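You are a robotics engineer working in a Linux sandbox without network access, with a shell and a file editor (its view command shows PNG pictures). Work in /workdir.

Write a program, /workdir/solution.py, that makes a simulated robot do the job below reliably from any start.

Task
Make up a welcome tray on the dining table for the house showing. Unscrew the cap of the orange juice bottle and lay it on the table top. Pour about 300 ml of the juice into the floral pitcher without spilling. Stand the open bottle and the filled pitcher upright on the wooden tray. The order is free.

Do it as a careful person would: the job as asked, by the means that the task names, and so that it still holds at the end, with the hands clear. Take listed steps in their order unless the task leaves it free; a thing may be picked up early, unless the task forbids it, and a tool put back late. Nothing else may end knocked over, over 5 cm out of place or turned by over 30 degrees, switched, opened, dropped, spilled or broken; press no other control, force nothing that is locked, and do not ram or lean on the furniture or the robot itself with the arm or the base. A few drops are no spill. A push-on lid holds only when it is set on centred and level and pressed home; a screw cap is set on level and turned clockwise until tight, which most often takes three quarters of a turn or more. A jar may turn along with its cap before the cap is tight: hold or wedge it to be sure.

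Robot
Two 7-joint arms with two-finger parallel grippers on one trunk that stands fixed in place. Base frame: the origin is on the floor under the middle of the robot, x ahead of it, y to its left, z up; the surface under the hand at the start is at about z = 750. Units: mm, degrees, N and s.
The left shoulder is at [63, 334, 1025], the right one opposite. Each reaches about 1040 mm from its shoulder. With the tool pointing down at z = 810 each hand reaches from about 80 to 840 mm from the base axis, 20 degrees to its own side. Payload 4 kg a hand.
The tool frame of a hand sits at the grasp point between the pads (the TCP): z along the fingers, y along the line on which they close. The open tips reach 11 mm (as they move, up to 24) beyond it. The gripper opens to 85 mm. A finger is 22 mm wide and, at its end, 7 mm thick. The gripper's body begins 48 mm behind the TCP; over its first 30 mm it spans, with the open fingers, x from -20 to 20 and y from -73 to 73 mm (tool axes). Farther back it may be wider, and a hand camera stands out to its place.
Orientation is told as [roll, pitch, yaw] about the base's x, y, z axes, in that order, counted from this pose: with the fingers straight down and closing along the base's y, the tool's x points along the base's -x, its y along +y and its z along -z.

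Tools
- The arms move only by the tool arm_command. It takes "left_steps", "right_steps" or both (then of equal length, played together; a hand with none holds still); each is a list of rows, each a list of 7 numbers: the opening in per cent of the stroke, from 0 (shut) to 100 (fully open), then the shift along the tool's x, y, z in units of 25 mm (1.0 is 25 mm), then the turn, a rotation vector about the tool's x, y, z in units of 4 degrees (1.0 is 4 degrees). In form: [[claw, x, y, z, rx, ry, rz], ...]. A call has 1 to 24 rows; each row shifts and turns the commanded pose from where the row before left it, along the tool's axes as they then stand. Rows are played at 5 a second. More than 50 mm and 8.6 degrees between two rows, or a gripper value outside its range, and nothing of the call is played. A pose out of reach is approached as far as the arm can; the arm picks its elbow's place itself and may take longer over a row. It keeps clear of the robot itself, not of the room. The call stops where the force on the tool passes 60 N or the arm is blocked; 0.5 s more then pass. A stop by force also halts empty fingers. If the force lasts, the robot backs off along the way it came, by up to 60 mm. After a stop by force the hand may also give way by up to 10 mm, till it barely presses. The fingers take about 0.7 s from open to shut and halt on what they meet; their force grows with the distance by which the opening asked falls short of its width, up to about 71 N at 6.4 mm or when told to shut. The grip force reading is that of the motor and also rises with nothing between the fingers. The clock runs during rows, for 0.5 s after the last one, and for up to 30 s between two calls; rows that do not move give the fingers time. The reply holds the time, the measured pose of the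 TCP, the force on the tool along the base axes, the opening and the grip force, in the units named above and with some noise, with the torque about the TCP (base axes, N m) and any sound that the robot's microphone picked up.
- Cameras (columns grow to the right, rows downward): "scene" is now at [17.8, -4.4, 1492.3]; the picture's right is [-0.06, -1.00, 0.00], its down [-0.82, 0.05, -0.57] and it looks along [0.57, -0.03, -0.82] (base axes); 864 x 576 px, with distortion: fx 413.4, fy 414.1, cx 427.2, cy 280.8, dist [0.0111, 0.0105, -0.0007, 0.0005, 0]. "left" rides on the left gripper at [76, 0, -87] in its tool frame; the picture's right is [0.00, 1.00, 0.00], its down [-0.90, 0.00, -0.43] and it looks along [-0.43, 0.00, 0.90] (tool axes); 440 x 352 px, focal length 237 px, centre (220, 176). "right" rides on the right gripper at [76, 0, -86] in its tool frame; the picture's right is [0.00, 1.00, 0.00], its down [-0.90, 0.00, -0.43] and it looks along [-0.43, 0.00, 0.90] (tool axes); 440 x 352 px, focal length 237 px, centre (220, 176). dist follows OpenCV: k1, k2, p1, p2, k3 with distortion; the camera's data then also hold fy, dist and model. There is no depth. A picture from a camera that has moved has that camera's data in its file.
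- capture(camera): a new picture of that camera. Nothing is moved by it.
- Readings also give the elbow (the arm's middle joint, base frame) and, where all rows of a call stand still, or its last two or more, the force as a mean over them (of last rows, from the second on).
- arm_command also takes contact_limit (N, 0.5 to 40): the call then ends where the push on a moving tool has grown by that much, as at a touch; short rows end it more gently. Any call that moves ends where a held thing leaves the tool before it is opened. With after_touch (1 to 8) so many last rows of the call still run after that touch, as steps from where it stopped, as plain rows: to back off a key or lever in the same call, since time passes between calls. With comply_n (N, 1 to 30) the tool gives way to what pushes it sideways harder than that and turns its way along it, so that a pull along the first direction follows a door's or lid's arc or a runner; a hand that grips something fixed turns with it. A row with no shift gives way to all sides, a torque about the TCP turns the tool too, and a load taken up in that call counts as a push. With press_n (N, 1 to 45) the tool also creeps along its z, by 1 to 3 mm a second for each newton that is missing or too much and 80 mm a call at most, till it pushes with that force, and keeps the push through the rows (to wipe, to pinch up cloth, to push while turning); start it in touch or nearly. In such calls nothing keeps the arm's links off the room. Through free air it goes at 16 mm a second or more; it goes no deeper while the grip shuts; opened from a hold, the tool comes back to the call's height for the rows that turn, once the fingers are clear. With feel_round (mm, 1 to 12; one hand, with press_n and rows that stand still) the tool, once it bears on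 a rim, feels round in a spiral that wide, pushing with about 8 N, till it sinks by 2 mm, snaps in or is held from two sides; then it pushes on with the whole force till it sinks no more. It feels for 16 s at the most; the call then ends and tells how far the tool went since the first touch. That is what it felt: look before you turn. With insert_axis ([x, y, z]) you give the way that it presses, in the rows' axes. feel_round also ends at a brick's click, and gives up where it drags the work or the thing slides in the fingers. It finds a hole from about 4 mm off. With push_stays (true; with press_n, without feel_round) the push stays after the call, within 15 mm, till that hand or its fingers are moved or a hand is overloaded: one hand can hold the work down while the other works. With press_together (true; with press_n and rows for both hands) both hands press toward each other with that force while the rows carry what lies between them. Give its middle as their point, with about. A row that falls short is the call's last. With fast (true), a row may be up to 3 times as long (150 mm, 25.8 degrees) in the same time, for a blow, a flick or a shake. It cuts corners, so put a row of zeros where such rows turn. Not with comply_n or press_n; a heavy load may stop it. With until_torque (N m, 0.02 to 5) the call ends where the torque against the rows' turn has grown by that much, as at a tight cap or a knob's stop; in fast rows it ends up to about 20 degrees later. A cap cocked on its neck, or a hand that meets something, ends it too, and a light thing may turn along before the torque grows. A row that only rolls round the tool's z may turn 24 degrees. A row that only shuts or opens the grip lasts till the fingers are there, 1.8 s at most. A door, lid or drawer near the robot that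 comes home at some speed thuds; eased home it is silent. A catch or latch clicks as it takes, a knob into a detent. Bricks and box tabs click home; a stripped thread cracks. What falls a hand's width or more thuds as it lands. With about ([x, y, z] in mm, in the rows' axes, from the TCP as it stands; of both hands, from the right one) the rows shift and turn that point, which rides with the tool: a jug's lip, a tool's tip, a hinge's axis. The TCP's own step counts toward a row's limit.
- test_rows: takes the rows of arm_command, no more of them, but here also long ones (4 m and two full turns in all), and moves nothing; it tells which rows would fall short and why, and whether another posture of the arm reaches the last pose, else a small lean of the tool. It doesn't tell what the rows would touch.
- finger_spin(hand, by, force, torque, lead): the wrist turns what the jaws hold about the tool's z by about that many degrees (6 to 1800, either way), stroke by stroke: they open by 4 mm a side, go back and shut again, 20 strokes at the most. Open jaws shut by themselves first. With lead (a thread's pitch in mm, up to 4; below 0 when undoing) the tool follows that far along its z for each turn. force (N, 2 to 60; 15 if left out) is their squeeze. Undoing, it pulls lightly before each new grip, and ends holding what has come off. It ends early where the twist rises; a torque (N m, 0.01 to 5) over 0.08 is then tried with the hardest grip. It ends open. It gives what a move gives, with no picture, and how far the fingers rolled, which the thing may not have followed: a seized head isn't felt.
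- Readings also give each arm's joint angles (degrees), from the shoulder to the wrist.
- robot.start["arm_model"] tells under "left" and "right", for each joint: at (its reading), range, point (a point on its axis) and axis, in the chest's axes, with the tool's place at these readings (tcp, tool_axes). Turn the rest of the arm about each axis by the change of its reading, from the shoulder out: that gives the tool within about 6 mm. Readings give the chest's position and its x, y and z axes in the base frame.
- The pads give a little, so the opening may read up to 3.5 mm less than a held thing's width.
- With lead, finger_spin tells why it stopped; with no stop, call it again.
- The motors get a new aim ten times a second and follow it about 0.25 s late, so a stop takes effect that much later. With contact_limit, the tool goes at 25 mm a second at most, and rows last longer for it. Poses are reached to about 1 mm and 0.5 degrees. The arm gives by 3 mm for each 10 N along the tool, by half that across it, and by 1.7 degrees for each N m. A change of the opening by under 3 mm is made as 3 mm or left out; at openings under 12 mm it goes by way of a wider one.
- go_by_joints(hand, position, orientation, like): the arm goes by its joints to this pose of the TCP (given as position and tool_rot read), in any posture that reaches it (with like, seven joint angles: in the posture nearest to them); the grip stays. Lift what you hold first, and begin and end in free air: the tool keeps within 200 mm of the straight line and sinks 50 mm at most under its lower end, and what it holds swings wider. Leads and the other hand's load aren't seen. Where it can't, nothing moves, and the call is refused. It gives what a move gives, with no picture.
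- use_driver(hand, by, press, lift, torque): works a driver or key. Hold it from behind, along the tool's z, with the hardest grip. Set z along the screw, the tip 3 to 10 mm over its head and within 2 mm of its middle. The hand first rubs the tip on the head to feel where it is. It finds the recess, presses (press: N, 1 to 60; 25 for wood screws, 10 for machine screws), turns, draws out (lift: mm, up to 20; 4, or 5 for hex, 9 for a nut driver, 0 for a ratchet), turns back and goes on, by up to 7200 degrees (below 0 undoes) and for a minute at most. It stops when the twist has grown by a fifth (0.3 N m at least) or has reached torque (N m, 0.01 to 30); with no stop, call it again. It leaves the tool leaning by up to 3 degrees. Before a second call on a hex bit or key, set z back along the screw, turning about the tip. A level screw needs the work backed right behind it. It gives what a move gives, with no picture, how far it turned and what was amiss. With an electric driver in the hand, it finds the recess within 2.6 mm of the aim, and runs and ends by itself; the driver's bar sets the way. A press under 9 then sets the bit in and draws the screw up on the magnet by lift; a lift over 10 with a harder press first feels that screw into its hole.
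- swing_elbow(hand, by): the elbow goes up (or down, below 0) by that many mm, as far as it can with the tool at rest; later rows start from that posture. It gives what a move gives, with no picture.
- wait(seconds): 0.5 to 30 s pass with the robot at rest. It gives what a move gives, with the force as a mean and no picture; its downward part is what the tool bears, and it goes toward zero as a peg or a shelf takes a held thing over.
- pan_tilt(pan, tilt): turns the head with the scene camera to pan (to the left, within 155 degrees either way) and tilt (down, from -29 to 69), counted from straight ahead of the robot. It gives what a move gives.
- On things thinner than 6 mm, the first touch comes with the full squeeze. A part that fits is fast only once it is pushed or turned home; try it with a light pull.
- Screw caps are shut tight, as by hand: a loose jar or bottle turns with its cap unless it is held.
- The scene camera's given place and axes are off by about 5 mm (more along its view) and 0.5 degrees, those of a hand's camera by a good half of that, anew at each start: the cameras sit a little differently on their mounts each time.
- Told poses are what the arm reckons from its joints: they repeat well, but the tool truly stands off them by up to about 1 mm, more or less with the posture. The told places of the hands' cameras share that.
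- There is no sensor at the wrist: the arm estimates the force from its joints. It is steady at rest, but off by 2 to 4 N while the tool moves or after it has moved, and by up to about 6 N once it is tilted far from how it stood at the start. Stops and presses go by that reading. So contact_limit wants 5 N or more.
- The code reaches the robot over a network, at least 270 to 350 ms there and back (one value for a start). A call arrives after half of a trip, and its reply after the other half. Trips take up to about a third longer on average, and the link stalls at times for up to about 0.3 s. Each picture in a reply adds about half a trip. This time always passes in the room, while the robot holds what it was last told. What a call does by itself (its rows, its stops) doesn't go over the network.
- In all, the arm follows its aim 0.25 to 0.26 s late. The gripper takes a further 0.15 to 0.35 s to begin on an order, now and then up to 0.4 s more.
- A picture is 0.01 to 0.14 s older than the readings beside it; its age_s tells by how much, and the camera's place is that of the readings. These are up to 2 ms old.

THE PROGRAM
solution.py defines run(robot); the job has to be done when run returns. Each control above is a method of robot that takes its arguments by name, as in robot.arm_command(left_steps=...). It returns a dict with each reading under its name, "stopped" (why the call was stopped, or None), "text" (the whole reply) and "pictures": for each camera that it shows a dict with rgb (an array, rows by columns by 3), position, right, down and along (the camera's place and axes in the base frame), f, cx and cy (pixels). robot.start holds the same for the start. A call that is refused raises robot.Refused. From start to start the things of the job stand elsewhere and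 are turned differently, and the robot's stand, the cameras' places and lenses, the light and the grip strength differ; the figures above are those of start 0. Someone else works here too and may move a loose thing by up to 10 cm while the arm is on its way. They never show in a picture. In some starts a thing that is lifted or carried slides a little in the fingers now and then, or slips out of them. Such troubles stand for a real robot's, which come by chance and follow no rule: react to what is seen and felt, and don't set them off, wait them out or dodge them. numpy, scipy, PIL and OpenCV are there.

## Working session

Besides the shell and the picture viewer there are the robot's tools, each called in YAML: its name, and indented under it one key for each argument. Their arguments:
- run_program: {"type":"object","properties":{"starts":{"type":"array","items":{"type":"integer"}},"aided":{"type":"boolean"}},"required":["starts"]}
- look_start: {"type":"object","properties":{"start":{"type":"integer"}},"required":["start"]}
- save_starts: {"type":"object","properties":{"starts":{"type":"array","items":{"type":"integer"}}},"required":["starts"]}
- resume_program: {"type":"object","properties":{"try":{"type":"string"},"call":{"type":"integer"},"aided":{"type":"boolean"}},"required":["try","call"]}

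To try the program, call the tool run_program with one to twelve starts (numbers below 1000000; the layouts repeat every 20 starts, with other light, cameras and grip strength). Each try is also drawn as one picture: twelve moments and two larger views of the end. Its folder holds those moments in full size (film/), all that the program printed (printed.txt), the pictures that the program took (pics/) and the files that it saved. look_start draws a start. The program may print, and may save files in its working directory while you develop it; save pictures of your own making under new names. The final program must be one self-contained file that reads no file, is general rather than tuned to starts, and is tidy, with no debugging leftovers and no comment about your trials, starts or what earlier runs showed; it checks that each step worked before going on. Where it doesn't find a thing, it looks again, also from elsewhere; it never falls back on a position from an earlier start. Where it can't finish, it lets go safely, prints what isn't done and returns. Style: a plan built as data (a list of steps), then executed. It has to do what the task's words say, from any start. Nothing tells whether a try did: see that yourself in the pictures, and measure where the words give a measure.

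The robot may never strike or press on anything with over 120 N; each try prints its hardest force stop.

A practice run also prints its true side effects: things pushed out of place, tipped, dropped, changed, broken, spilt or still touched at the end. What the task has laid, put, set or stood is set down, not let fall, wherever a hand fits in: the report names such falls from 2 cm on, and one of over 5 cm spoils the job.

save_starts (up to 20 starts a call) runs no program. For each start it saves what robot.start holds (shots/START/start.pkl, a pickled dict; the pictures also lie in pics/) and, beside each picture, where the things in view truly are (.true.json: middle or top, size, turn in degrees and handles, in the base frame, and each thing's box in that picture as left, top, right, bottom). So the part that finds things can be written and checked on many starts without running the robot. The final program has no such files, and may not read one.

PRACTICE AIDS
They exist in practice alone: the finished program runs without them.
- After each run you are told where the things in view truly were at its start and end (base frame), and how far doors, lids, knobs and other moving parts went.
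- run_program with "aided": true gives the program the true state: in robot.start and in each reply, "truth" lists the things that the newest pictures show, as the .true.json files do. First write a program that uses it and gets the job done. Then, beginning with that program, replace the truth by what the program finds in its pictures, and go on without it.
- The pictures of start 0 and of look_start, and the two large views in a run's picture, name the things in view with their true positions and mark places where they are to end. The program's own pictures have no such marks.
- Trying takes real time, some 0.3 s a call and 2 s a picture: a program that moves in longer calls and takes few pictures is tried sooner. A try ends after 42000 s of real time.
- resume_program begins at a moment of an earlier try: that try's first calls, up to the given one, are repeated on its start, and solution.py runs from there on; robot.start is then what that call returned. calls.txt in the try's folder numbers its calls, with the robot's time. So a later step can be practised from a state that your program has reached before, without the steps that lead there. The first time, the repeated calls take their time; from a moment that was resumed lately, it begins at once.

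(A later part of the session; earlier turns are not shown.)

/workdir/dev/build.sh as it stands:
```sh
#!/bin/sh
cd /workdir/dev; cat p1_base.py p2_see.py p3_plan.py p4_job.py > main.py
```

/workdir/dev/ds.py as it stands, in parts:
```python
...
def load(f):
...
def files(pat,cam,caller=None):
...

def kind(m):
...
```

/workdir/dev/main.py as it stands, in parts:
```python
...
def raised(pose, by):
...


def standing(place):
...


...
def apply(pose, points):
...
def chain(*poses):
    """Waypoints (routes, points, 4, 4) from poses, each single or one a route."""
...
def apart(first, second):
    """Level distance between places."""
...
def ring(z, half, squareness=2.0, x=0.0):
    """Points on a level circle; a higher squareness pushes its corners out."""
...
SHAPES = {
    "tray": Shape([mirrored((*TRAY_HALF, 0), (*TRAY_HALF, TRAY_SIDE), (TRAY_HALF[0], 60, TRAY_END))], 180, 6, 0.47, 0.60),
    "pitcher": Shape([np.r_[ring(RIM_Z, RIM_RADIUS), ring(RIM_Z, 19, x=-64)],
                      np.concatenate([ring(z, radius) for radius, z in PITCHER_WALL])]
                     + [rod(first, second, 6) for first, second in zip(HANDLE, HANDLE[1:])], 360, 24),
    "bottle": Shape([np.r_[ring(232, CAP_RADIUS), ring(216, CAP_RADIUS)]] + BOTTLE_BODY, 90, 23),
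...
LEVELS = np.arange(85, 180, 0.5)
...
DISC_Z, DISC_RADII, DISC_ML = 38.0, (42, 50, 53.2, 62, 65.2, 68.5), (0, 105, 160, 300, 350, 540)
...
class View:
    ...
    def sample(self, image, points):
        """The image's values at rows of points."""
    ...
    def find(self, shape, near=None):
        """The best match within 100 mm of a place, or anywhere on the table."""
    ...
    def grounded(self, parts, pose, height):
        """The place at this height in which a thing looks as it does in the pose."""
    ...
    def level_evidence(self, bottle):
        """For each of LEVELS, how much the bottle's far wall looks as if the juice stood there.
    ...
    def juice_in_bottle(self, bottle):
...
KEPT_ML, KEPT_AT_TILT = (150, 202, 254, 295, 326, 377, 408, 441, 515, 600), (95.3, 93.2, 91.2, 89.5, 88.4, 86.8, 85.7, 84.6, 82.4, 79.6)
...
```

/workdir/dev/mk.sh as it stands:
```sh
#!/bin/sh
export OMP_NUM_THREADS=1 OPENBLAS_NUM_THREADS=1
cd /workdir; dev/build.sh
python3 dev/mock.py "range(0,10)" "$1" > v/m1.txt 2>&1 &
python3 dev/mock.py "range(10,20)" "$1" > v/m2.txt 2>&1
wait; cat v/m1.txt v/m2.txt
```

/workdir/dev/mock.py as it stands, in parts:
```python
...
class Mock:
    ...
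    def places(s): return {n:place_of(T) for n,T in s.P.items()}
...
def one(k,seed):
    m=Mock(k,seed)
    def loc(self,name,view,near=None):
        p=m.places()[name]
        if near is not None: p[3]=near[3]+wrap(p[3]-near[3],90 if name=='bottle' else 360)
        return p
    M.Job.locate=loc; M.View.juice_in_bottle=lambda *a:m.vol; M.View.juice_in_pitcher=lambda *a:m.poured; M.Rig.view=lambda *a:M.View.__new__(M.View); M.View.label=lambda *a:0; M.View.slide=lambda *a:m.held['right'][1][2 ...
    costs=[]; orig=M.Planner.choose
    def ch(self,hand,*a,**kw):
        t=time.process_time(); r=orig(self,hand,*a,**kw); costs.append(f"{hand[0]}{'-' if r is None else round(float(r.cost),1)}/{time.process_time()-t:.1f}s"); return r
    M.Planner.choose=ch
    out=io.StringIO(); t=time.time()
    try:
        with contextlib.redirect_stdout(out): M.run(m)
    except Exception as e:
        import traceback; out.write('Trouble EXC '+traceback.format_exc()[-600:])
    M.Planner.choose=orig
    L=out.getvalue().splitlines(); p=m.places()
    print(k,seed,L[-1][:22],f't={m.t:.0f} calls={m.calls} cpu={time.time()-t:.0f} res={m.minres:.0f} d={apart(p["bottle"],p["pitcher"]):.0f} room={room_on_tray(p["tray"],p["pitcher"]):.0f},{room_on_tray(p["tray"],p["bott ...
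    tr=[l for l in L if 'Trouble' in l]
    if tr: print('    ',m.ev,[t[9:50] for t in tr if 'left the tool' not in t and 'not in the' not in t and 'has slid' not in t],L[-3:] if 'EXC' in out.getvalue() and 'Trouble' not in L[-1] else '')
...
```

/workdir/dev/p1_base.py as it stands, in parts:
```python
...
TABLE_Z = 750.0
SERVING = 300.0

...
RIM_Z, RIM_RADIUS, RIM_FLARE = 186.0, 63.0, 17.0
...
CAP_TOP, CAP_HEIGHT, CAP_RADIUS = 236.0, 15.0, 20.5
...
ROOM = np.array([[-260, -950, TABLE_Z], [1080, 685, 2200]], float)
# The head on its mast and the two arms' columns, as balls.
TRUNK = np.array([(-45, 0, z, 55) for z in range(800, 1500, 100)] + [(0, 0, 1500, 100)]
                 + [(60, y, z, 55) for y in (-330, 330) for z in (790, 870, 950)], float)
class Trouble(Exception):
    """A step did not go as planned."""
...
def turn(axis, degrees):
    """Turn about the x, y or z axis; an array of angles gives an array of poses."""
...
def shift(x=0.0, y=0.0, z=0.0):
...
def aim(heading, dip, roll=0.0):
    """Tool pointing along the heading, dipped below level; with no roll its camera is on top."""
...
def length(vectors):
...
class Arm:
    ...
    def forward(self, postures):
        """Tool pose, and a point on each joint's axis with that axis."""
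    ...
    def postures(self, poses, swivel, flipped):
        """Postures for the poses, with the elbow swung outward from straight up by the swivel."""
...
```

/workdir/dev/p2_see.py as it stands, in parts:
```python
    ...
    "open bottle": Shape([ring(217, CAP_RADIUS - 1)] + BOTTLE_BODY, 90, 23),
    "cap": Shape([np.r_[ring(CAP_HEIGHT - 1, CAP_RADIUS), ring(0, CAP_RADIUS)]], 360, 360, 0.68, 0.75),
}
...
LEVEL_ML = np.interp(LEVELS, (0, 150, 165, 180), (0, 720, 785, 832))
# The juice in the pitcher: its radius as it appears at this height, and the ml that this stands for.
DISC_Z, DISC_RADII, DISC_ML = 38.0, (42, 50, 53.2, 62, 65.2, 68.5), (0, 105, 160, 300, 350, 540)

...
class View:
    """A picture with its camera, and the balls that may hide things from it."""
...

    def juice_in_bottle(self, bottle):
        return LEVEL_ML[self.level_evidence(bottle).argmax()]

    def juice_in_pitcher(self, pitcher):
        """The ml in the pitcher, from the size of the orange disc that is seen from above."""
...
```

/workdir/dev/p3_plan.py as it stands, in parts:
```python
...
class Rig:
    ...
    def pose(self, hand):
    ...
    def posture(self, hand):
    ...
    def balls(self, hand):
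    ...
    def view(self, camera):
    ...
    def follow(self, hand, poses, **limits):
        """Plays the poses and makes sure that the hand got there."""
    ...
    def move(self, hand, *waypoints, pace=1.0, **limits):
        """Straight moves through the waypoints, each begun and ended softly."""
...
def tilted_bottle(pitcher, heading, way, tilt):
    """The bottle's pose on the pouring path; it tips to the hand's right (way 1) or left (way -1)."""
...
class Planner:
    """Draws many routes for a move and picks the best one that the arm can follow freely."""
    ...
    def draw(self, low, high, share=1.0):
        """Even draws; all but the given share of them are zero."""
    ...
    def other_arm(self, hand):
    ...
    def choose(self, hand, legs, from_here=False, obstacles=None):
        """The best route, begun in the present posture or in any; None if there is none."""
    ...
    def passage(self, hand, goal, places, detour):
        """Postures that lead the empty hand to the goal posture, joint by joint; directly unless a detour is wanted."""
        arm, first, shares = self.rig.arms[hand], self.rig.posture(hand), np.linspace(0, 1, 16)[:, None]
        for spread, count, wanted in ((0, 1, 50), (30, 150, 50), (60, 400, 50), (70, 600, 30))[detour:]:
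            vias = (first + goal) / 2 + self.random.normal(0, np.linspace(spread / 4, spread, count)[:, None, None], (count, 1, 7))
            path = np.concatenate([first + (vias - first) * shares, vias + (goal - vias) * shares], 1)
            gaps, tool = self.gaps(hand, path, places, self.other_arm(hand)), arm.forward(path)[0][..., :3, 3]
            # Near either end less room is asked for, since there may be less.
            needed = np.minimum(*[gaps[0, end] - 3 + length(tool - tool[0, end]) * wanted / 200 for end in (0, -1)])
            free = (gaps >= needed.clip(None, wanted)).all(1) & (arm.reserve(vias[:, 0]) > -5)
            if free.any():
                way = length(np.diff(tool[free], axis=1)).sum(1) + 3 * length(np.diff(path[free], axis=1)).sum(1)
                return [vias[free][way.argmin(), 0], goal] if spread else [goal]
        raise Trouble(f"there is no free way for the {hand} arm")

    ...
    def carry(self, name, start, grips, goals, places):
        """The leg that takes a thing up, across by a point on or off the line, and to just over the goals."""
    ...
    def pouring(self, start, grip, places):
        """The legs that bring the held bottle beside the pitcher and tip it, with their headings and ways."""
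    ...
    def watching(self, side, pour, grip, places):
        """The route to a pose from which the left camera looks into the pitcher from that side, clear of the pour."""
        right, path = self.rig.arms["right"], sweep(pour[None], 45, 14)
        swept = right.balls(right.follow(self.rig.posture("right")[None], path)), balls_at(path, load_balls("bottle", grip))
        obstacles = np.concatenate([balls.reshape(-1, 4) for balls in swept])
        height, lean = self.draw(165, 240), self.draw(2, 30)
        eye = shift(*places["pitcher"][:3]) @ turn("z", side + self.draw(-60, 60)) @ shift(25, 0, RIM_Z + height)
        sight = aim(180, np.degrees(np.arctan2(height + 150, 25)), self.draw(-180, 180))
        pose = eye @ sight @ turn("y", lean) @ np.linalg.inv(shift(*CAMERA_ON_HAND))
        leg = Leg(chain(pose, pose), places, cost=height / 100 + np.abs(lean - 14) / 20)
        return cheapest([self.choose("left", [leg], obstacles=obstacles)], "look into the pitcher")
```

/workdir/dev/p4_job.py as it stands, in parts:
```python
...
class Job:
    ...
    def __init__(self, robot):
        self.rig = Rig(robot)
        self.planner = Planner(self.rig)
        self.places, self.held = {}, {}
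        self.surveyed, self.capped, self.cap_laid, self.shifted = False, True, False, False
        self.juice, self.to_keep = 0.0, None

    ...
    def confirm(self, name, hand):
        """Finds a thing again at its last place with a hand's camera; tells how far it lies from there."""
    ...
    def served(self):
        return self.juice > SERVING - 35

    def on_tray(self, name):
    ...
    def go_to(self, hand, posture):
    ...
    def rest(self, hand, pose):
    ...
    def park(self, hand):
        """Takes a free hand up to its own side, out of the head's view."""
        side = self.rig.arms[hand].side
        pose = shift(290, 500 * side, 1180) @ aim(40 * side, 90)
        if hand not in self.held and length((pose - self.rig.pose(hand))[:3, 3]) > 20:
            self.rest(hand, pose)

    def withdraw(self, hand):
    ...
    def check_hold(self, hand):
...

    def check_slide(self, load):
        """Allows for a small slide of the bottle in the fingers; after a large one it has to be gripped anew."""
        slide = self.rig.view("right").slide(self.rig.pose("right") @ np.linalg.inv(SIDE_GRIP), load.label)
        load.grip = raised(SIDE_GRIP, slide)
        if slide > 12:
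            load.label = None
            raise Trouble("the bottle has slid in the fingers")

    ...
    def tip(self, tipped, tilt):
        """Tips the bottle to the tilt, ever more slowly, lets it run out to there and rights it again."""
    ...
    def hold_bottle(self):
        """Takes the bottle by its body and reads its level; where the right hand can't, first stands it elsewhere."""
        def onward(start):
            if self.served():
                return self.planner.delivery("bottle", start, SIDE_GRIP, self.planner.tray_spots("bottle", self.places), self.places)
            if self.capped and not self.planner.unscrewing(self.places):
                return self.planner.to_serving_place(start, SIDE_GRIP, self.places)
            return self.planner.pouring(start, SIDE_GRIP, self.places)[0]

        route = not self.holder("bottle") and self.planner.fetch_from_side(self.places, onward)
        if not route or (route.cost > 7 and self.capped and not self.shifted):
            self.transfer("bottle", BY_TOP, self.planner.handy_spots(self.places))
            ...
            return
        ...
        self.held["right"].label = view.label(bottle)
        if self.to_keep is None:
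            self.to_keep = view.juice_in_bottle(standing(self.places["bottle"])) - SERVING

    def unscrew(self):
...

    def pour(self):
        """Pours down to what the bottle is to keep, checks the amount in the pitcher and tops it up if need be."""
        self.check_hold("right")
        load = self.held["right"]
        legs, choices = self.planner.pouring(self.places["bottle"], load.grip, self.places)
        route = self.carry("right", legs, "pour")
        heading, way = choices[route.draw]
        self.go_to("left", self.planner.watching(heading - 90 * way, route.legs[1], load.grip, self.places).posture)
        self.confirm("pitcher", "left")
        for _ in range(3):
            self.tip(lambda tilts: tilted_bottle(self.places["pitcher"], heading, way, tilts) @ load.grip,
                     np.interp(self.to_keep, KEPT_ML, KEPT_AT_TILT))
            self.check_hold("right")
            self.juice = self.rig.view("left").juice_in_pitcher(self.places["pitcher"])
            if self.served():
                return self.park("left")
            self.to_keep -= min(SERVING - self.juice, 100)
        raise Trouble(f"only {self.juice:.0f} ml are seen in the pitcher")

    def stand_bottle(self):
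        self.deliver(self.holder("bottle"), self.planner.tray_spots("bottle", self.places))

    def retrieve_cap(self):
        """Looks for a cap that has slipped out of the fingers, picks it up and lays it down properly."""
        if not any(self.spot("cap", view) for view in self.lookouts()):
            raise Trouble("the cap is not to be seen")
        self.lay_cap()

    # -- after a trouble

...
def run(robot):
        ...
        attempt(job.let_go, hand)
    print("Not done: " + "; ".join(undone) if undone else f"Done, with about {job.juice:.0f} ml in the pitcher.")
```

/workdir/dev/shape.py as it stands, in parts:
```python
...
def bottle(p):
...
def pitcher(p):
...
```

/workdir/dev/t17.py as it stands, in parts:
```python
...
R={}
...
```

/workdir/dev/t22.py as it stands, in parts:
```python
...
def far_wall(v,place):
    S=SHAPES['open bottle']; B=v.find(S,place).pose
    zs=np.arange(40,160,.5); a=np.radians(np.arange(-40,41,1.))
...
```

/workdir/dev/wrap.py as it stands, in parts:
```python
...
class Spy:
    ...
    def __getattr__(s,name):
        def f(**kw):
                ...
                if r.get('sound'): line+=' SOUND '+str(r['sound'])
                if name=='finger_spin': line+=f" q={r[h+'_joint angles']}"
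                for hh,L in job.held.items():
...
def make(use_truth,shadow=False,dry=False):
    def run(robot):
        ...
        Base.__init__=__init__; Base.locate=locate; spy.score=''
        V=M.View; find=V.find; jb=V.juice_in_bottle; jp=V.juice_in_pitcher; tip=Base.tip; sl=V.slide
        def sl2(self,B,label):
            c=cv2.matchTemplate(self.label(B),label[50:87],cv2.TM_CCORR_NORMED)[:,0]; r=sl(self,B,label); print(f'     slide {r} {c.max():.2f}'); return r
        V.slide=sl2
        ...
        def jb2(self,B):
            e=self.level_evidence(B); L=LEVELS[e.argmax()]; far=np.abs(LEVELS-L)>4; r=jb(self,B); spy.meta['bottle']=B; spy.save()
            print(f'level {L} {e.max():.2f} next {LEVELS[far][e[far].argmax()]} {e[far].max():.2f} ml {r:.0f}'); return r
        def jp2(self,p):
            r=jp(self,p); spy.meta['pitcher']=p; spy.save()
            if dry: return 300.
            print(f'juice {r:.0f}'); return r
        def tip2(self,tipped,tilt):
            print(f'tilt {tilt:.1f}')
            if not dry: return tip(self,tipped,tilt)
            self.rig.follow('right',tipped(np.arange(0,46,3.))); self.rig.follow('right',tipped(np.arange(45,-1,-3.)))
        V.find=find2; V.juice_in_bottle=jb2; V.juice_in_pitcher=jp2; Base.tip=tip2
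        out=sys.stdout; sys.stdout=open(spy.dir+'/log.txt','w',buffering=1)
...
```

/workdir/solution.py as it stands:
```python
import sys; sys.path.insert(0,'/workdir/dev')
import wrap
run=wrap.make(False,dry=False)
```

View /workdir/v/a.png

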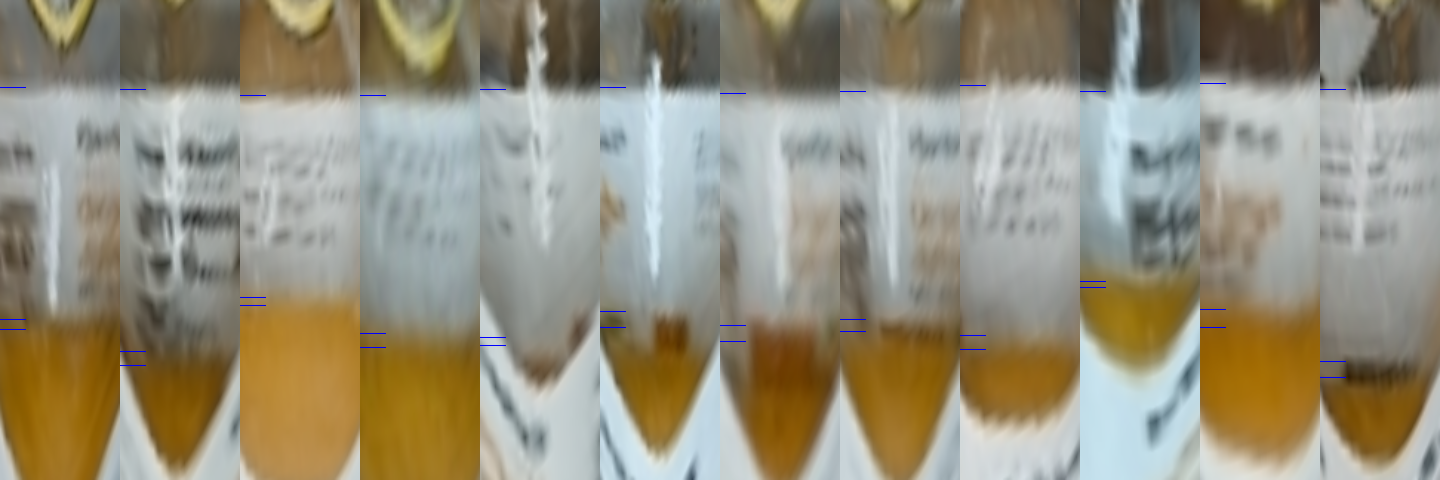

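```bash
cd /workdir/dev; cat t17.py | cut -c1-260; cat > t23.py <<'EOF'
from ds import *
T=[302,305,305,312,305,305,345,305,305,293,322,319,305]; R={}
for f in files('014*','left'):
    if 'pitcher' not in pickle.load(open(f,'rb')): continue
    m=load(f); v=m['view']; P=standing(m['pitcher'])
    radii=np.arange(35,80,.25); spokes=np.stack([ring(DISC_Z,r) for r in radii],1); w=v.sample(v.logs,apply(P,spokes)); o=w@[1,0,-1]
    drop=o[:,:-12]-o[:,12:]; r=radii[6:-6][drop.argmax(1)]; d=r.reshape(2,-1).mean(0)
    for q in (.5,.65,.75,.85,.95): R.setdefault(q,[]).append(np.quantile(d,q))
    R.setdefault('off',[]).append(apart(v.position,m['pitcher']))
for k,a in R.items():
    a=np.array(a); ml=np.interp(a,DISC_RADII,DISC_ML); print(k,a,'bias',(ml-T).mean().round(),'sd',(ml-T).std().round())
EOF
python3 t23.py
```

```text
from ds import *
def yel(v,pts):
    return v.sample(v.logs,pts)@[-2,3,-1]
R={}
for f in sorted(glob.glob('/workdir/data/01*/*_*.pk')):
    m=pickle.load(open(f,'rb'))
    if m['capped'] or 'left' in m['held'] or 'cap' not in m['places']: continue
    if m['camera']=='right' or (m['camera']=='left' and not any(a[0]=='cap' for a in m['asks'])): continue
    m=load(f); v=m['view']; c=m['true']['cap']
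    y=yel(v,apply(standing(c),ring(15,8))[None]).mean()
    X,Y=np.meshgrid(np.arange(200,1100,5),np.arange(-600,520,5)); G=np.dstack([X,Y,0*X+765.]); im=cv2.blur(yel(v,G),(5,5)); k=im.argmax(); P=G.reshape(-1,3)
    d=apart(P,c); R.setdefault(m['camera'],[]).append((y,d[k],im.ravel()[d<30].max(),im.ravel()[d>70].max()))
    if d[k]>30: print(f[-22:],R[m['camera']][-1])
np.set_printoptions(precision=2)
for k,a in R.items(): a=np.array(a); print(k,len(a),a.min(0),np.median(a,0),a.max(0))
0.5 [61.  62.4 61.  61.4 60.8 59.8 62.3 61.1 60.5 61.4 62.  61.  62.6] bias -21.0 sd 14.0
0.65 [61.2 62.5 61.2 61.6 60.9 60.  62.7 61.2 61.  62.  62.2 61.1 62.9] bias -16.0 sd 14.0
0.75 [61.7 62.6 61.4 62.4 61.  60.2 63.  61.4 61.9 62.8 62.3 61.2 63.2] bias -11.0 sd 16.0
0.85 [61.9 62.8 61.4 62.9 61.2 60.8 63.2 61.8 62.3 63.8 63.4 61.2 64.6] bias -4.0 sd 20.0
0.95 [62.6 63.2 62.  63.  61.4 63.1 63.5 63.2 64.  65.8 64.4 61.7 65.8] bias 15.0 sd 33.0
off [28.  24.2 28.7 26.3 27.2 26.8 26.7 32.8 29.3 27.2 28.4 22.7 30.2] bias -310.0 sd 12.0
```

```bash
cd /workdir/dev; cat > t24.py <<'EOF'
from ds import *
for d in sorted(glob.glob('/workdir/data/'+sys.argv[1])):
    out=[]; E=0
    for f in files(d.split('/')[-1],'right'):
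        m=pickle.load(open(f,'rb'))
        if 'right' in m['held'] and m['held']['right'][0]=='bottle':
            m=load(f); B=m['rig'].pose('right')@np.linalg.inv(m['held']['right'][1]); tag='c' if 'check_slide' in m['caller'] else 'G'
            if 'bottle' in m: B=m['bottle']
        elif kind(m)=='side' and apart(m['picture']['position'],m['places']['bottle'])<170:
            m=load(f); S=SHAPES['bottle' if m['capped'] else 'open bottle']; v=m['view']; B=standing(v.grounded(S.parts,v.find(S,m['places']['bottle']).pose,m['places']['bottle'][2])); tag='n'
        else: continue
        e=m['view'].level_evidence(B); L=LEVELS[e.argmax()]; out.append(f'{tag}{L:.0f}/{e.max()-e[np.abs(LEVELS-L)>6].max():.1f}')
    print(d[-3:],*out)
EOF
python3 t24.py "01[34]*" | cut -c1-200
```

```text
208 n154/0.4 n155/0.5 G155/0.7 n154/0.4 n154/0.3 G154/0.8 c154/0.8 c153/0.6 c154/0.7
209 n150/0.1 n112/0.1 G148/1.1 n150/0.2 n150/0.2 G150/1.1 c150/1.5 c148/1.6 c151/1.5
210 n97/0.6 n98/0.7 G142/0.8 c142/0.8 c142/1.3 c141/1.9
211 n134/0.6 n133/0.5 n134/0.5 G134/0.7 n134/0.6 n134/0.5 G134/0.7 c134/0.9 c134/0.8 c134/0.8
213 n118/0.6 n119/0.6 G119/0.7 n118/0.7 n118/0.7 G118/0.6 c117/0.9 c118/0.7 c118/0.4
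214 n133/0.4 n134/0.4 G133/0.6 c134/0.6 c134/0.6 c134/0.7
215 n130/0.6 n130/0.6 G129/0.8 n129/0.5 n130/0.6 G130/0.7 c130/0.7 c127/0.6 c136/0.1
216 n101/0.4 n101/0.6 G146/0.8 c150/0.5 c146/1.5 c147/1.7 c146/1.7 n146/0.3 n147/0.3 G146/1.6 c146/1.7 c147/1.7 c146/1.8
217 n132/0.0 n133/0.0 G132/0.3 c132/0.4 c134/0.7 c132/0.6
218 n118/0.5 n118/0.5 G118/0.4 c118/0.4 c118/0.3 c118/0.0 c120/0.0 c118/0.0 c119/0.0 c118/0.0
219 n132/0.3 n132/0.3 G132/0.7 n132/0.3 n132/0.3 G132/0.7 c132/0.6 n124/0.1 n152/0.2 G85/0.1 c132/0.6 c132/0.6 c126/0.7
307 n154/0.4 n154/0.5 G153/1.2 n154/0.2 n154/0.3 G154/0.8 c154/0.8 c154/0.6 c154/0.7
400 n95/0.3 n94/0.3 G140/0.9 c140/0.3 c140/1.0 c142/1.3 c139/1.4 c140/1.5 c141/1.3
401 n134/0.2 n134/0.2 G132/0.9 c134/0.5 c134/0.8 c134/0.8 n134/0.3 n134/0.5 G132/0.8 c133/0.9 c132/0.8
402 n104/0.4 n106/0.4 G148/0.8 c148/0.9 c140/1.4 c150/1.5
403 n93/0.2 n94/0.2 G140/0.8 c140/1.0 c142/1.4 c141/1.6
404 n130/0.4 n130/0.5 G130/0.6 n132/0.3 n130/0.5 n130/0.5 G130/0.7 c124/0.7 c130/0.3 c126/0.5
405 n143/0.6 n142/0.5 G142/1.2 c142/1.4 c142/1.5 c142/1.4
406 n125/0.7 n126/0.6 G124/0.9 c124/0.6 c136/0.2 c125/0.5
407 n140/0.4 n140/0.4 G138/1.5 c139/1.5 c138/1.4
408 n134/0.1 n134/0.1 G133/0.5 c132/0.4 c134/0.1 c135/0.5
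409 n154/0.6 n154/0.6 G154/1.4 c154/1.2 c155/1.4
410 n102/0.5 n102/0.5 G144/0.5 c145/0.6 c144/1.6 c146/1.2
411 n130/0.4 n130/0.4 G128/0.7 n130/0.4 n130/0.4 G130/0.6 n130/0.3 n130/0.4 G130/0.7 c130/0.7 c130/0.7
```

```bash
cd /workdir; ls data | tr '\n' ' ' | cut -c1-700; echo; grep -A70 "Next: pour" data/010_start4/log.txt | grep -v "arm_co\|go_by" | cut -c1-190 | head -30
```

```text
007_start0 007_start3 010_start1 010_start2 010_start4 010_start5 010_start6 010_start7 010_start8 010_start9 011_start100 011_start103 011_start110 011_start111 011_start112 011_start113 011_start114 011_start115 011_start116 011_start117 011_start118 011_start119 012_start200 012_start201 012_start202 012_start203 012_start204 012_start205 012_start206 012_start207 012_start208 012_start209 012_start212 012_start216 013_start208 013_start209 013_start210 013_start211 013_start213 013_start214 013_start215 013_start216 013_start217 013_start218 013_start219 013_start307 014_start400 014_start401 014_start402 014_start403 014_start404 014_start405 014_start406 014_start407 014_start408 014_s
```

```bash
cd /workdir; ls data/010_start4 | tr '\n' ' '; echo; grep -v "arm_co\|go_by\|capture\|see " runs/010_start4/printed.txt | cut -c1-170 | tail -22; cat dev/t15.py | cut -c1-300
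```

```text
005_scene.pk 005_scene.png 010_left.pk 010_left.png 012_left.pk 012_left.png 014_left.pk 014_left.png 027_scene.pk 027_scene.png 032_right.pk 032_right.png 034_right.pk 034_right.png 036_right.pk 036_right.png 038_right.pk 038_right.png 044_left.pk 044_left.png 046_left.pk 046_left.png 048_left.pk 048_left.png 067_scene.pk 067_scene.png 073_left.pk 073_left.png 074_right.pk 074_right.png 078_left.pk 078_left.png 082_right.pk 082_right.png 083_left.pk 083_left.png 087_left.pk 087_left.png 091_right.pk 091_right.png 092_left.pk 092_left.png 097_left.pk 097_left.png 101_right.pk 101_right.png 102_left.pk 102_left.png 106_scene.pk 106_scene.png 120_scene.pk 120_scene.png log.txt start.pk 
tilt 85.7 of 621: 211 0 | tilt 88.3 of 621: 246 0 | tilt 89.9 of 621: 246 0 | Done. real 10268
from ds import *
m=load(files('012_start216','scene')[-1]); rig=m['rig']; arm=rig.arms['right']; q=rig.posture('right'); print(q,arm.limits.T,arm.reserve(q),length(arm.to_wrist(rig.pose('right'))),m['places'])
path=raised(rig.pose('right'),np.linspace(0,92,5))[None]; Q=arm.follow(q[None],path); print(Q,arm.reserve(Q),length(arm.to_wrist(path)))
P=Planner(rig); print(P.gaps('right',Q,without(m['places'],'bottle'),P.other_arm('right')))
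```

```bash
cd /workdir/dev; cat > t25.py <<'EOF'
from ds import *
import re
def radius(v,p):
    radii=np.arange(35,80,.25); spokes=np.stack([ring(DISC_Z,r) for r in radii],1); w=v.sample(v.logs,apply(standing(p),spokes)); o=w@[1,0,-1]
    drop=o[:,:-12]-o[:,12:]; r=radii[6:-6][drop.argmax(1)]; return np.median(r.reshape(2,-1).mean(0)),np.median(drop.max(1))
if __name__=='__main__':
  for d in sorted(glob.glob('/workdir/data/010*')):
    n=d.split('/')[-1]; log=open(d+'/log.txt').read(); tilts=[float(t) for t in re.findall(r'\ntilt ([\d.]+)',log)]
    f=[f for f in files(n,'right') if kind(pickle.load(open(f,'rb')))=='dose'][0]; m=load(f); B=m['rig'].pose('right')@np.linalg.inv(m['held']['right'][1]); B[2,3]=m['true']['bottle'][2]
    ml=m['view'].juice_in_bottle(B); out=[]
    for f in files(n,'left'):
        m=pickle.load(open(f,'rb'))
        if 'right' in m['held'] and not m['capped'] and 'left' not in m['held'] and m['truth']['orange juice bottle']['tilt']<5:
            m=load(f); out.append('%.1f/%.2f'%radius(m['view'],m['true']['pitcher']))
    print(n[-1],round(ml),[round(ml-np.interp(-t,-np.array(KEPT_AT_TILT),KEPT_ML)) for t in tilts],*out)
EOF
python3 t25.py
```

```text
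1 554 [181, 259, 334] 55.6/0.02 54.8/0.47 60.2/0.41 64.7/0.54
2 648 [204, 284] 53.1/0.02 55.6/0.74 60.8/0.77
4 622 [214, 292, 336] 52.9/0.03 56.9/0.46 61.8/0.56 64.0/0.64
5 660 [162, 249, 283] 59.0/0.02 53.5/0.58 59.8/0.63 62.0/0.66
6 602 [197, 279, 351] 55.9/0.01 55.4/0.72 60.6/0.83 64.9/0.81
7 748 [544, 598, 598] 52.8/0.02 67.7/0.74 68.6/0.83 69.1/0.78
8 674 [524, 524, 524] 46.7/0.03 68.8/0.71 68.8/0.77 68.8/0.77
9 718 [193, 283, 357] 57.0/0.02 54.6/0.70 60.1/0.82 65.2/0.88
```

```bash
cd /workdir/dev; python3 - <<'EOF'
def sub(f, a, b):
    s=open(f).read(); assert s.count(a)==1,(f,a,s.count(a)); open(f,'w').write(s.replace(a,b))
sub('p2_see.py','ring(0, CAP_RADIUS)]], 360, 360, 0.68, 0.75),','ring(0, CAP_RADIUS)]], 1, 1, 0.68, 0.75),')
sub('p2_see.py','(42, 50, 53.2, 62, 65.2, 68.5)','(42, 49.7, 53, 61.4, 64.7, 68.5)')
sub('p2_see.py','''    def juice_in_bottle(self, bottle):
        return LEVEL_ML[self.level_evidence(bottle).argmax()]

''','')
sub('p1_base.py','SERVING = 300.0','SERVING, FULL_BOTTLE = 300.0, 730.0')
sub('p3_plan.py','''        height, lean = self.draw(165, 240), self.draw(2, 30)
        eye = shift(*places["pitcher"][:3]) @ turn("z", side + self.draw(-60, 60)) @ shift(25, 0, RIM_Z + height)
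        sight = aim(180, np.degrees(np.arctan2(height + 150, 25)), self.draw(-180, 180))''','''        height, lean = self.draw(165, 240), self.draw(2, 30)
        eye = shift(*places["pitcher"][:3]) @ turn("z", side + self.draw(-60, 60)) @ shift(18, 0, RIM_Z + height)
        sight = aim(180, np.degrees(np.arctan2(height + 150, 18)), self.draw(-180, 180))''')
sub('p4_job.py','self.juice, self.to_keep = 0.0, None','self.poured, self.level_evidence = 0.0, None')
sub('p4_job.py','''        return self.juice > SERVING - 35
''','''        return self.poured > SERVING - 15

    def filling(self):
        """The ml that the bottle held at first."""
        return LEVEL_ML[self.level_evidence.argmax()]
''')
sub('p4_job.py','''        if self.to_keep is None:
            self.to_keep = view.juice_in_bottle(standing(self.places["bottle"])) - SERVING
''','''        if self.level_evidence is None:
            self.level_evidence = view.level_evidence(standing(self.places["bottle"]))
''')
s=open('p4_job.py').read(); i=s.index('    def pour(self):'); j=s.index('    def stand_bottle')
s=s[:i]+'''    def pour(self):
        """Pours in stages, at first no further than would serve from a full bottle.

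        The tilt sets what the bottle keeps. What is then seen in the pitcher bears out or corrects the level read before.
        """
        self.check_hold("right")
        load = self.held["right"]
        legs, choices = self.planner.pouring(self.places["bottle"], load.grip, self.places)
        route = self.carry("right", legs, "pour")
        heading, way = choices[route.draw]
        self.go_to("left", self.planner.watching(heading - 90 * way, route.legs[1], load.grip, self.places).posture)
        for _ in range(4):
            self.confirm("pitcher", "left")
            kept = max(self.filling(), 0 if self.poured else FULL_BOTTLE) - SERVING
            self.tip(lambda tilts: tilted_bottle(self.places["pitcher"], heading, way, tilts) @ load.grip,
                     np.interp(kept, KEPT_ML, KEPT_AT_TILT))
            self.check_hold("right")
            seen = self.rig.view("left").juice_in_pitcher(self.places["pitcher"])
            print(f"{seen:.0f} ml are seen in the pitcher; {self.filling() - kept:.0f} of {self.filling():.0f} ml were due.")
            if seen:
                self.level_evidence -= np.minimum(((LEVEL_ML - kept - seen) / 50) ** 2, 0.9)
            elif self.filling() - kept > SERVING / 2:
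                raise Trouble("no juice has reached the pitcher")
            self.poured = self.filling() - kept
            if self.served():
                return self.park("left")
        raise Trouble("too little juice has reached the pitcher")

'''+s[j:]
s=s.replace('f"Done, with about {job.juice:.0f} ml in the pitcher."','"Done."')
open('p4_job.py','w').write(s)
# dev tools
sub('mock.py',"M.View.juice_in_bottle=lambda *a:m.vol;","M.View.level_evidence=lambda *a:np.exp(-((LEVEL_ML-m.vol)/10)**2)+(seed%2)*1.5*np.exp(-((LEVEL_ML-450)/10)**2);")
sub('mock.py',"f't={m.t:.0f} calls","f'ml={m.poured:.0f} t={m.t:.0f} calls")
s=open('wrap.py').read()
s=s.replace("jb=V.juice_in_bottle","jb=V.level_evidence").replace("V.juice_in_bottle=","V.level_evidence=")
s=s.replace("e=self.level_evidence(B); L=LEVELS[e.argmax()]; far=np.abs(LEVELS-L)>4; r=jb(self,B);","e=r=jb(self,B); L=LEVELS[e.argmax()]; far=np.abs(LEVELS-L)>4;").replace(" ml {r:.0f}'); return r","'); return r")
s=s.replace("if dry: return 300.","if dry: return 300. if spy.job.poured else min(300,spy.job.filling()-430)").replace("print(f'juice {r:.0f}'); return r","print(f'juice {r:.0f}'); return r")
s=s.replace("            if not dry: return tip(self,tipped,tilt)\n","            if not dry: return tip(self,tipped,tilt)\n            if self.poured: return\n")
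s=s.replace("if name=='finger_spin': line+=","if name=='go_by_joints': line+=f\" dq={np.abs(np.array(r[h+'_joint angles'])-kw['like']).max():.0f} like={np.array(kw['like']).round()}\"\n                if name in('finger_spin','go_by_joints'): line+=")
open('wrap.py','w').write(s)
EOF
./build.sh; cat > t26.py <<'EOF'
from ds import *
fs=files('014_start410','scene'); m=load(fs[-2]); rig=m['rig']; arm=rig.arms['right']; q=rig.posture('right')
q=arm.follow(q[None],(rig.pose('right')@shift(z=-np.arange(20,121,20.)))[None])[0,-1]; print(q,arm.limits.T)
pose = shift(290, -500, 1180) @ aim(-40, 90); g=arm.postures(pose[None], np.array([10.0]), False)[0]; print(g)
EOF
python3 t26.py
```

```text
[ 70.9  51.9 -18.8 115.  -69.6 -86.9  18.8] [[-163. -118. -163.   24. -163. -109. -163.]
 [ 163.  118.  163.  139.  163.  109.  163.]]
[ 25.8  -8.6  52.6  86.6   6.9  98.6 -12.4]
```

```bash
cd /workdir; python3 - <<'EOF'
import glob,re,numpy as np
R=[]
for f in sorted(glob.glob('data/01[2-4]*/log.txt')):
    t0=0; last={}
    for l in open(f):
        m=re.match(r' +(\d+) t=(\d+) (\w+) (\w) p=\[(.*?)\]',l)
        if not m: continue
        t=int(m[2]); p=np.array(m[5].split(),float)
        if m[3]=='go_by_': R.append((t-t0,f[5:17],m[1],m[4],last.get(m[4]),p,round(np.linalg.norm(p-[0,0,1500]))))
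        t0=t; last[m[4]]=p
print(len(R),np.bincount([r[0] for r in R]))
for r in sorted(R,key=lambda r:-r[0])[:8]: print(r)
print()
for r in sorted(R,key=lambda r:r[-1])[:5]: print(r)
print()
for r in sorted(R,key=lambda r:r[-2][0])[:8]: print(r)
EOF
```

```text
991 [  0   0 126 393 254 165  20   5  10  16   2]
(10, '012_start207', '2', 'r', None, array([ 290., -500., 1180.]), 661)
(10, '014_start410', '99', 'r', array([ 314.,   80., 1239.]), array([ 108., -102., 1389.]), 185)
(9, '012_start202', '29', 'l', array([454., 425., 999.]), array([ 290.,  500., 1180.]), 661)
(9, '012_start203', '1', 'l', None, array([ 290.,  500., 1180.]), 661)
(9, '012_start203', '2', 'r', None, array([ 290., -501., 1180.]), 661)
(9, '012_start207', '1', 'l', None, array([ 290.,  500., 1180.]), 661)
(9, '012_start216', '1', 'l', None, array([ 290.,  500., 1180.]), 661)
(9, '013_start214', '70', 'l', array([ 290.,  500., 1180.]), array([ 415.,  -59., 1115.]), 569)

(10, '014_start410', '99', 'r', array([ 314.,   80., 1239.]), array([ 108., -102., 1389.]), 185)
(4, '014_start410', '98', 'r', array([ 415.,  150., 1053.]), array([ 314.,   80., 1239.]), 416)
(4, '014_start410', '100', 'r', array([ 108., -102., 1389.]), array([ 418., -185., 1484.]), 457)
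(4, '012_start205', '47', 'l', array([ 427.,  228., 1172.]), array([ 303.,  -82., 1117.]), 495)
(5, '014_start405', '47', 'l', array([ 428.,  228., 1173.]), array([ 304.,  -85., 1116.]), 497)

(10, '014_start410', '99', 'r', array([ 314.,   80., 1239.]), array([ 108., -102., 1389.]), 185)
(3, '013_start307', '157', 'r', array([420., 168., 882.]), array([269.,   4., 890.]), 667)
(4, '013_start213', '64', 'r', array([ 313., -265.,  873.]), array([ 279., -354., 1008.]), 667)
(3, '014_start400', '38', 'r', array([ 566., -473., 1035.]), array([ 283., -458., 1042.]), 707)
(4, '012_start200', '39', 'r', array([ 567., -470., 1036.]), array([ 287., -452., 1042.]), 705)
(4, '013_start209', '86', 'r', array([ 430., -128.,  873.]), array([ 288., -322.,  931.]), 714)
(2, '012_start200', '84', 'l', array([ 638.,  200., 1162.]), array([ 289.,  500., 1180.]), 660)
(3, '012_start201', '83', 'l', array([ 724.,  297., 1378.]), array([ 289.,  501., 1180.]), 661)
```

```bash
cd /workdir/dev; python3 - <<'EOF'
def sub(f, a, b):
    s=open(f).read(); assert s.count(a)==1,(f,a,s.count(a)); open(f,'w').write(s.replace(a,b))
sub('p1_base.py','''# The head on its mast and the two arms' columns, as balls.
TRUNK = np.array([(-45, 0, z, 55) for z in range(800, 1500, 100)] + [(0, 0, 1500, 100)]''','''# The head on its mast and the two arms' columns, as balls. A travelling hand gives the head a wide berth.
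HEAD, HEAD_BERTH = np.array([0.0, 0.0, 1500.0]), 330.0
TRUNK = np.array([(-45, 0, z, 55) for z in range(800, 1500, 100)] + [(*HEAD, 100)]''')
sub('p3_plan.py','''            gaps, tool = self.gaps(hand, path, places, self.other_arm(hand)), arm.forward(path)[0][..., :3, 3]
''','''            tool = arm.forward(path)[0][..., :3, 3]
            gaps = np.minimum(self.gaps(hand, path, places, self.other_arm(hand)), length(tool - HEAD) - HEAD_BERTH)
''')
sub('mock.py',"    M.Planner.choose=ch\n","""    M.Planner.choose=ch; op=M.Planner.passage; og=M.Planner.gaps; lv=[]
    def gp(self,*a):
        if sys._getframe(1).f_code.co_name=='passage': lv[-1]+=1
        return og(self,*a)
    def ps(self,*a): lv.append(0); return op(self,*a)
    M.Planner.passage=ps; M.Planner.gaps=gp
""")
sub('mock.py',"    M.Planner.choose=orig\n","    M.Planner.choose=orig; M.Planner.passage=op; M.Planner.gaps=og; costs.append('LV'+''.join(map(str,lv)))\n")
EOF
cd ..; dev/mk.sh "[0,1,2,3,100,101]" > v/m.txt; grep -c Done v/m.txt; grep -v Done v/m.txt | grep -v "\[\] $" | cut -c1-330; grep -o "LV[0-9]*" v/m.txt | tr -d 'LV\n' | fold -w1 | sort | uniq -c; grep -o "ml=[0-9]*" v/m.txt | sort | uniq -c
```

```text
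120
     [] ['there is no free way for the left arm'] 
   1054 1
    313 2
      4 3
      4 4
    120 ml=300
```

```bash
cd /workdir; grep -B1 "no free way" v/m.txt | cut -c1-400; grep "LV[0-9]*[34]" v/m.txt | sed 's/ml=.*LV/LV/'
```

```text
9 2 Done. ml=300 t=257 calls=105 cpu=7 res=10 d=199 room=122,116 l3.2/0.1s r3.4/0.1s l1.2/0.2s l0.1/0.0s r2.8/0.5s l0.1/0.0s l3.9/0.4s l4.8/0.4s r2.4/0.4s r2.1/0.4s l5.6/0.0s r0.7/0.1s LV1111114311221
     [] ['there is no free way for the left arm'] 
3 0 Done. LV111211113112
2 2 Done. LV1112112114
9 2 Done. LV1111114311221
3 100 Done. LV1111111124111211
0 101 Done. LV1112111131111211221111
10 1 Done. LV1111112114
16 100 Done. LV11111211321112
```

```bash
cd /workdir/dev; python3 - <<'EOF'
def sub(f, a, b):
    s=open(f).read(); assert s.count(a)==1,(f,a,s.count(a)); open(f,'w').write(s.replace(a,b))
sub('p4_job.py','''        """Takes a free hand up to its own side, out of the head's view."""
        side = self.rig.arms[hand].side
        pose = shift(290, 500 * side, 1180) @ aim(40 * side, 90)
        if hand not in self.held and length((pose - self.rig.pose(hand))[:3, 3]) > 20:
            self.rest(hand, pose)
''','''        """Takes a free hand to its own side, out of the head's view; from among the things, first straight up if it can."""
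        side, here = self.rig.arms[hand].side, self.rig.pose(hand)
        aside, above = shift(290, 500 * side, 1180) @ aim(40 * side, 90), raised(here, 160)
        if hand in self.held or length((aside - here)[:3, 3]) < 20:
            return
        if here[2, 3] < TABLE_Z + RIM_Z and self.planner.choose(hand, [Leg(chain(here, above), self.places)], from_here=True):
            self.rig.move(hand, above)
        self.rest(hand, aside)
''')
EOF
cd ..; dev/mk.sh "[0,1,2,3,100,101]" > v/m.txt; grep -c Done v/m.txt; grep -v Done v/m.txt | grep -v "\[\] $" | cut -c1-330; grep -o "LV[0-9]*" v/m.txt | tr -d 'LV\n' | fold -w1 | sort | uniq -c;  grep "LV[0-9]*[34]" v/m.txt | sed 's/ml=.*LV/LV/'
```

```text
120
   1186 1
    180 2
```

```bash
cd /workdir; sed -i 's/dry=False/dry=True/' solution.py; cp dev/p?_*.py dev/main.py keep/c5/
```

```text
(no output)
```

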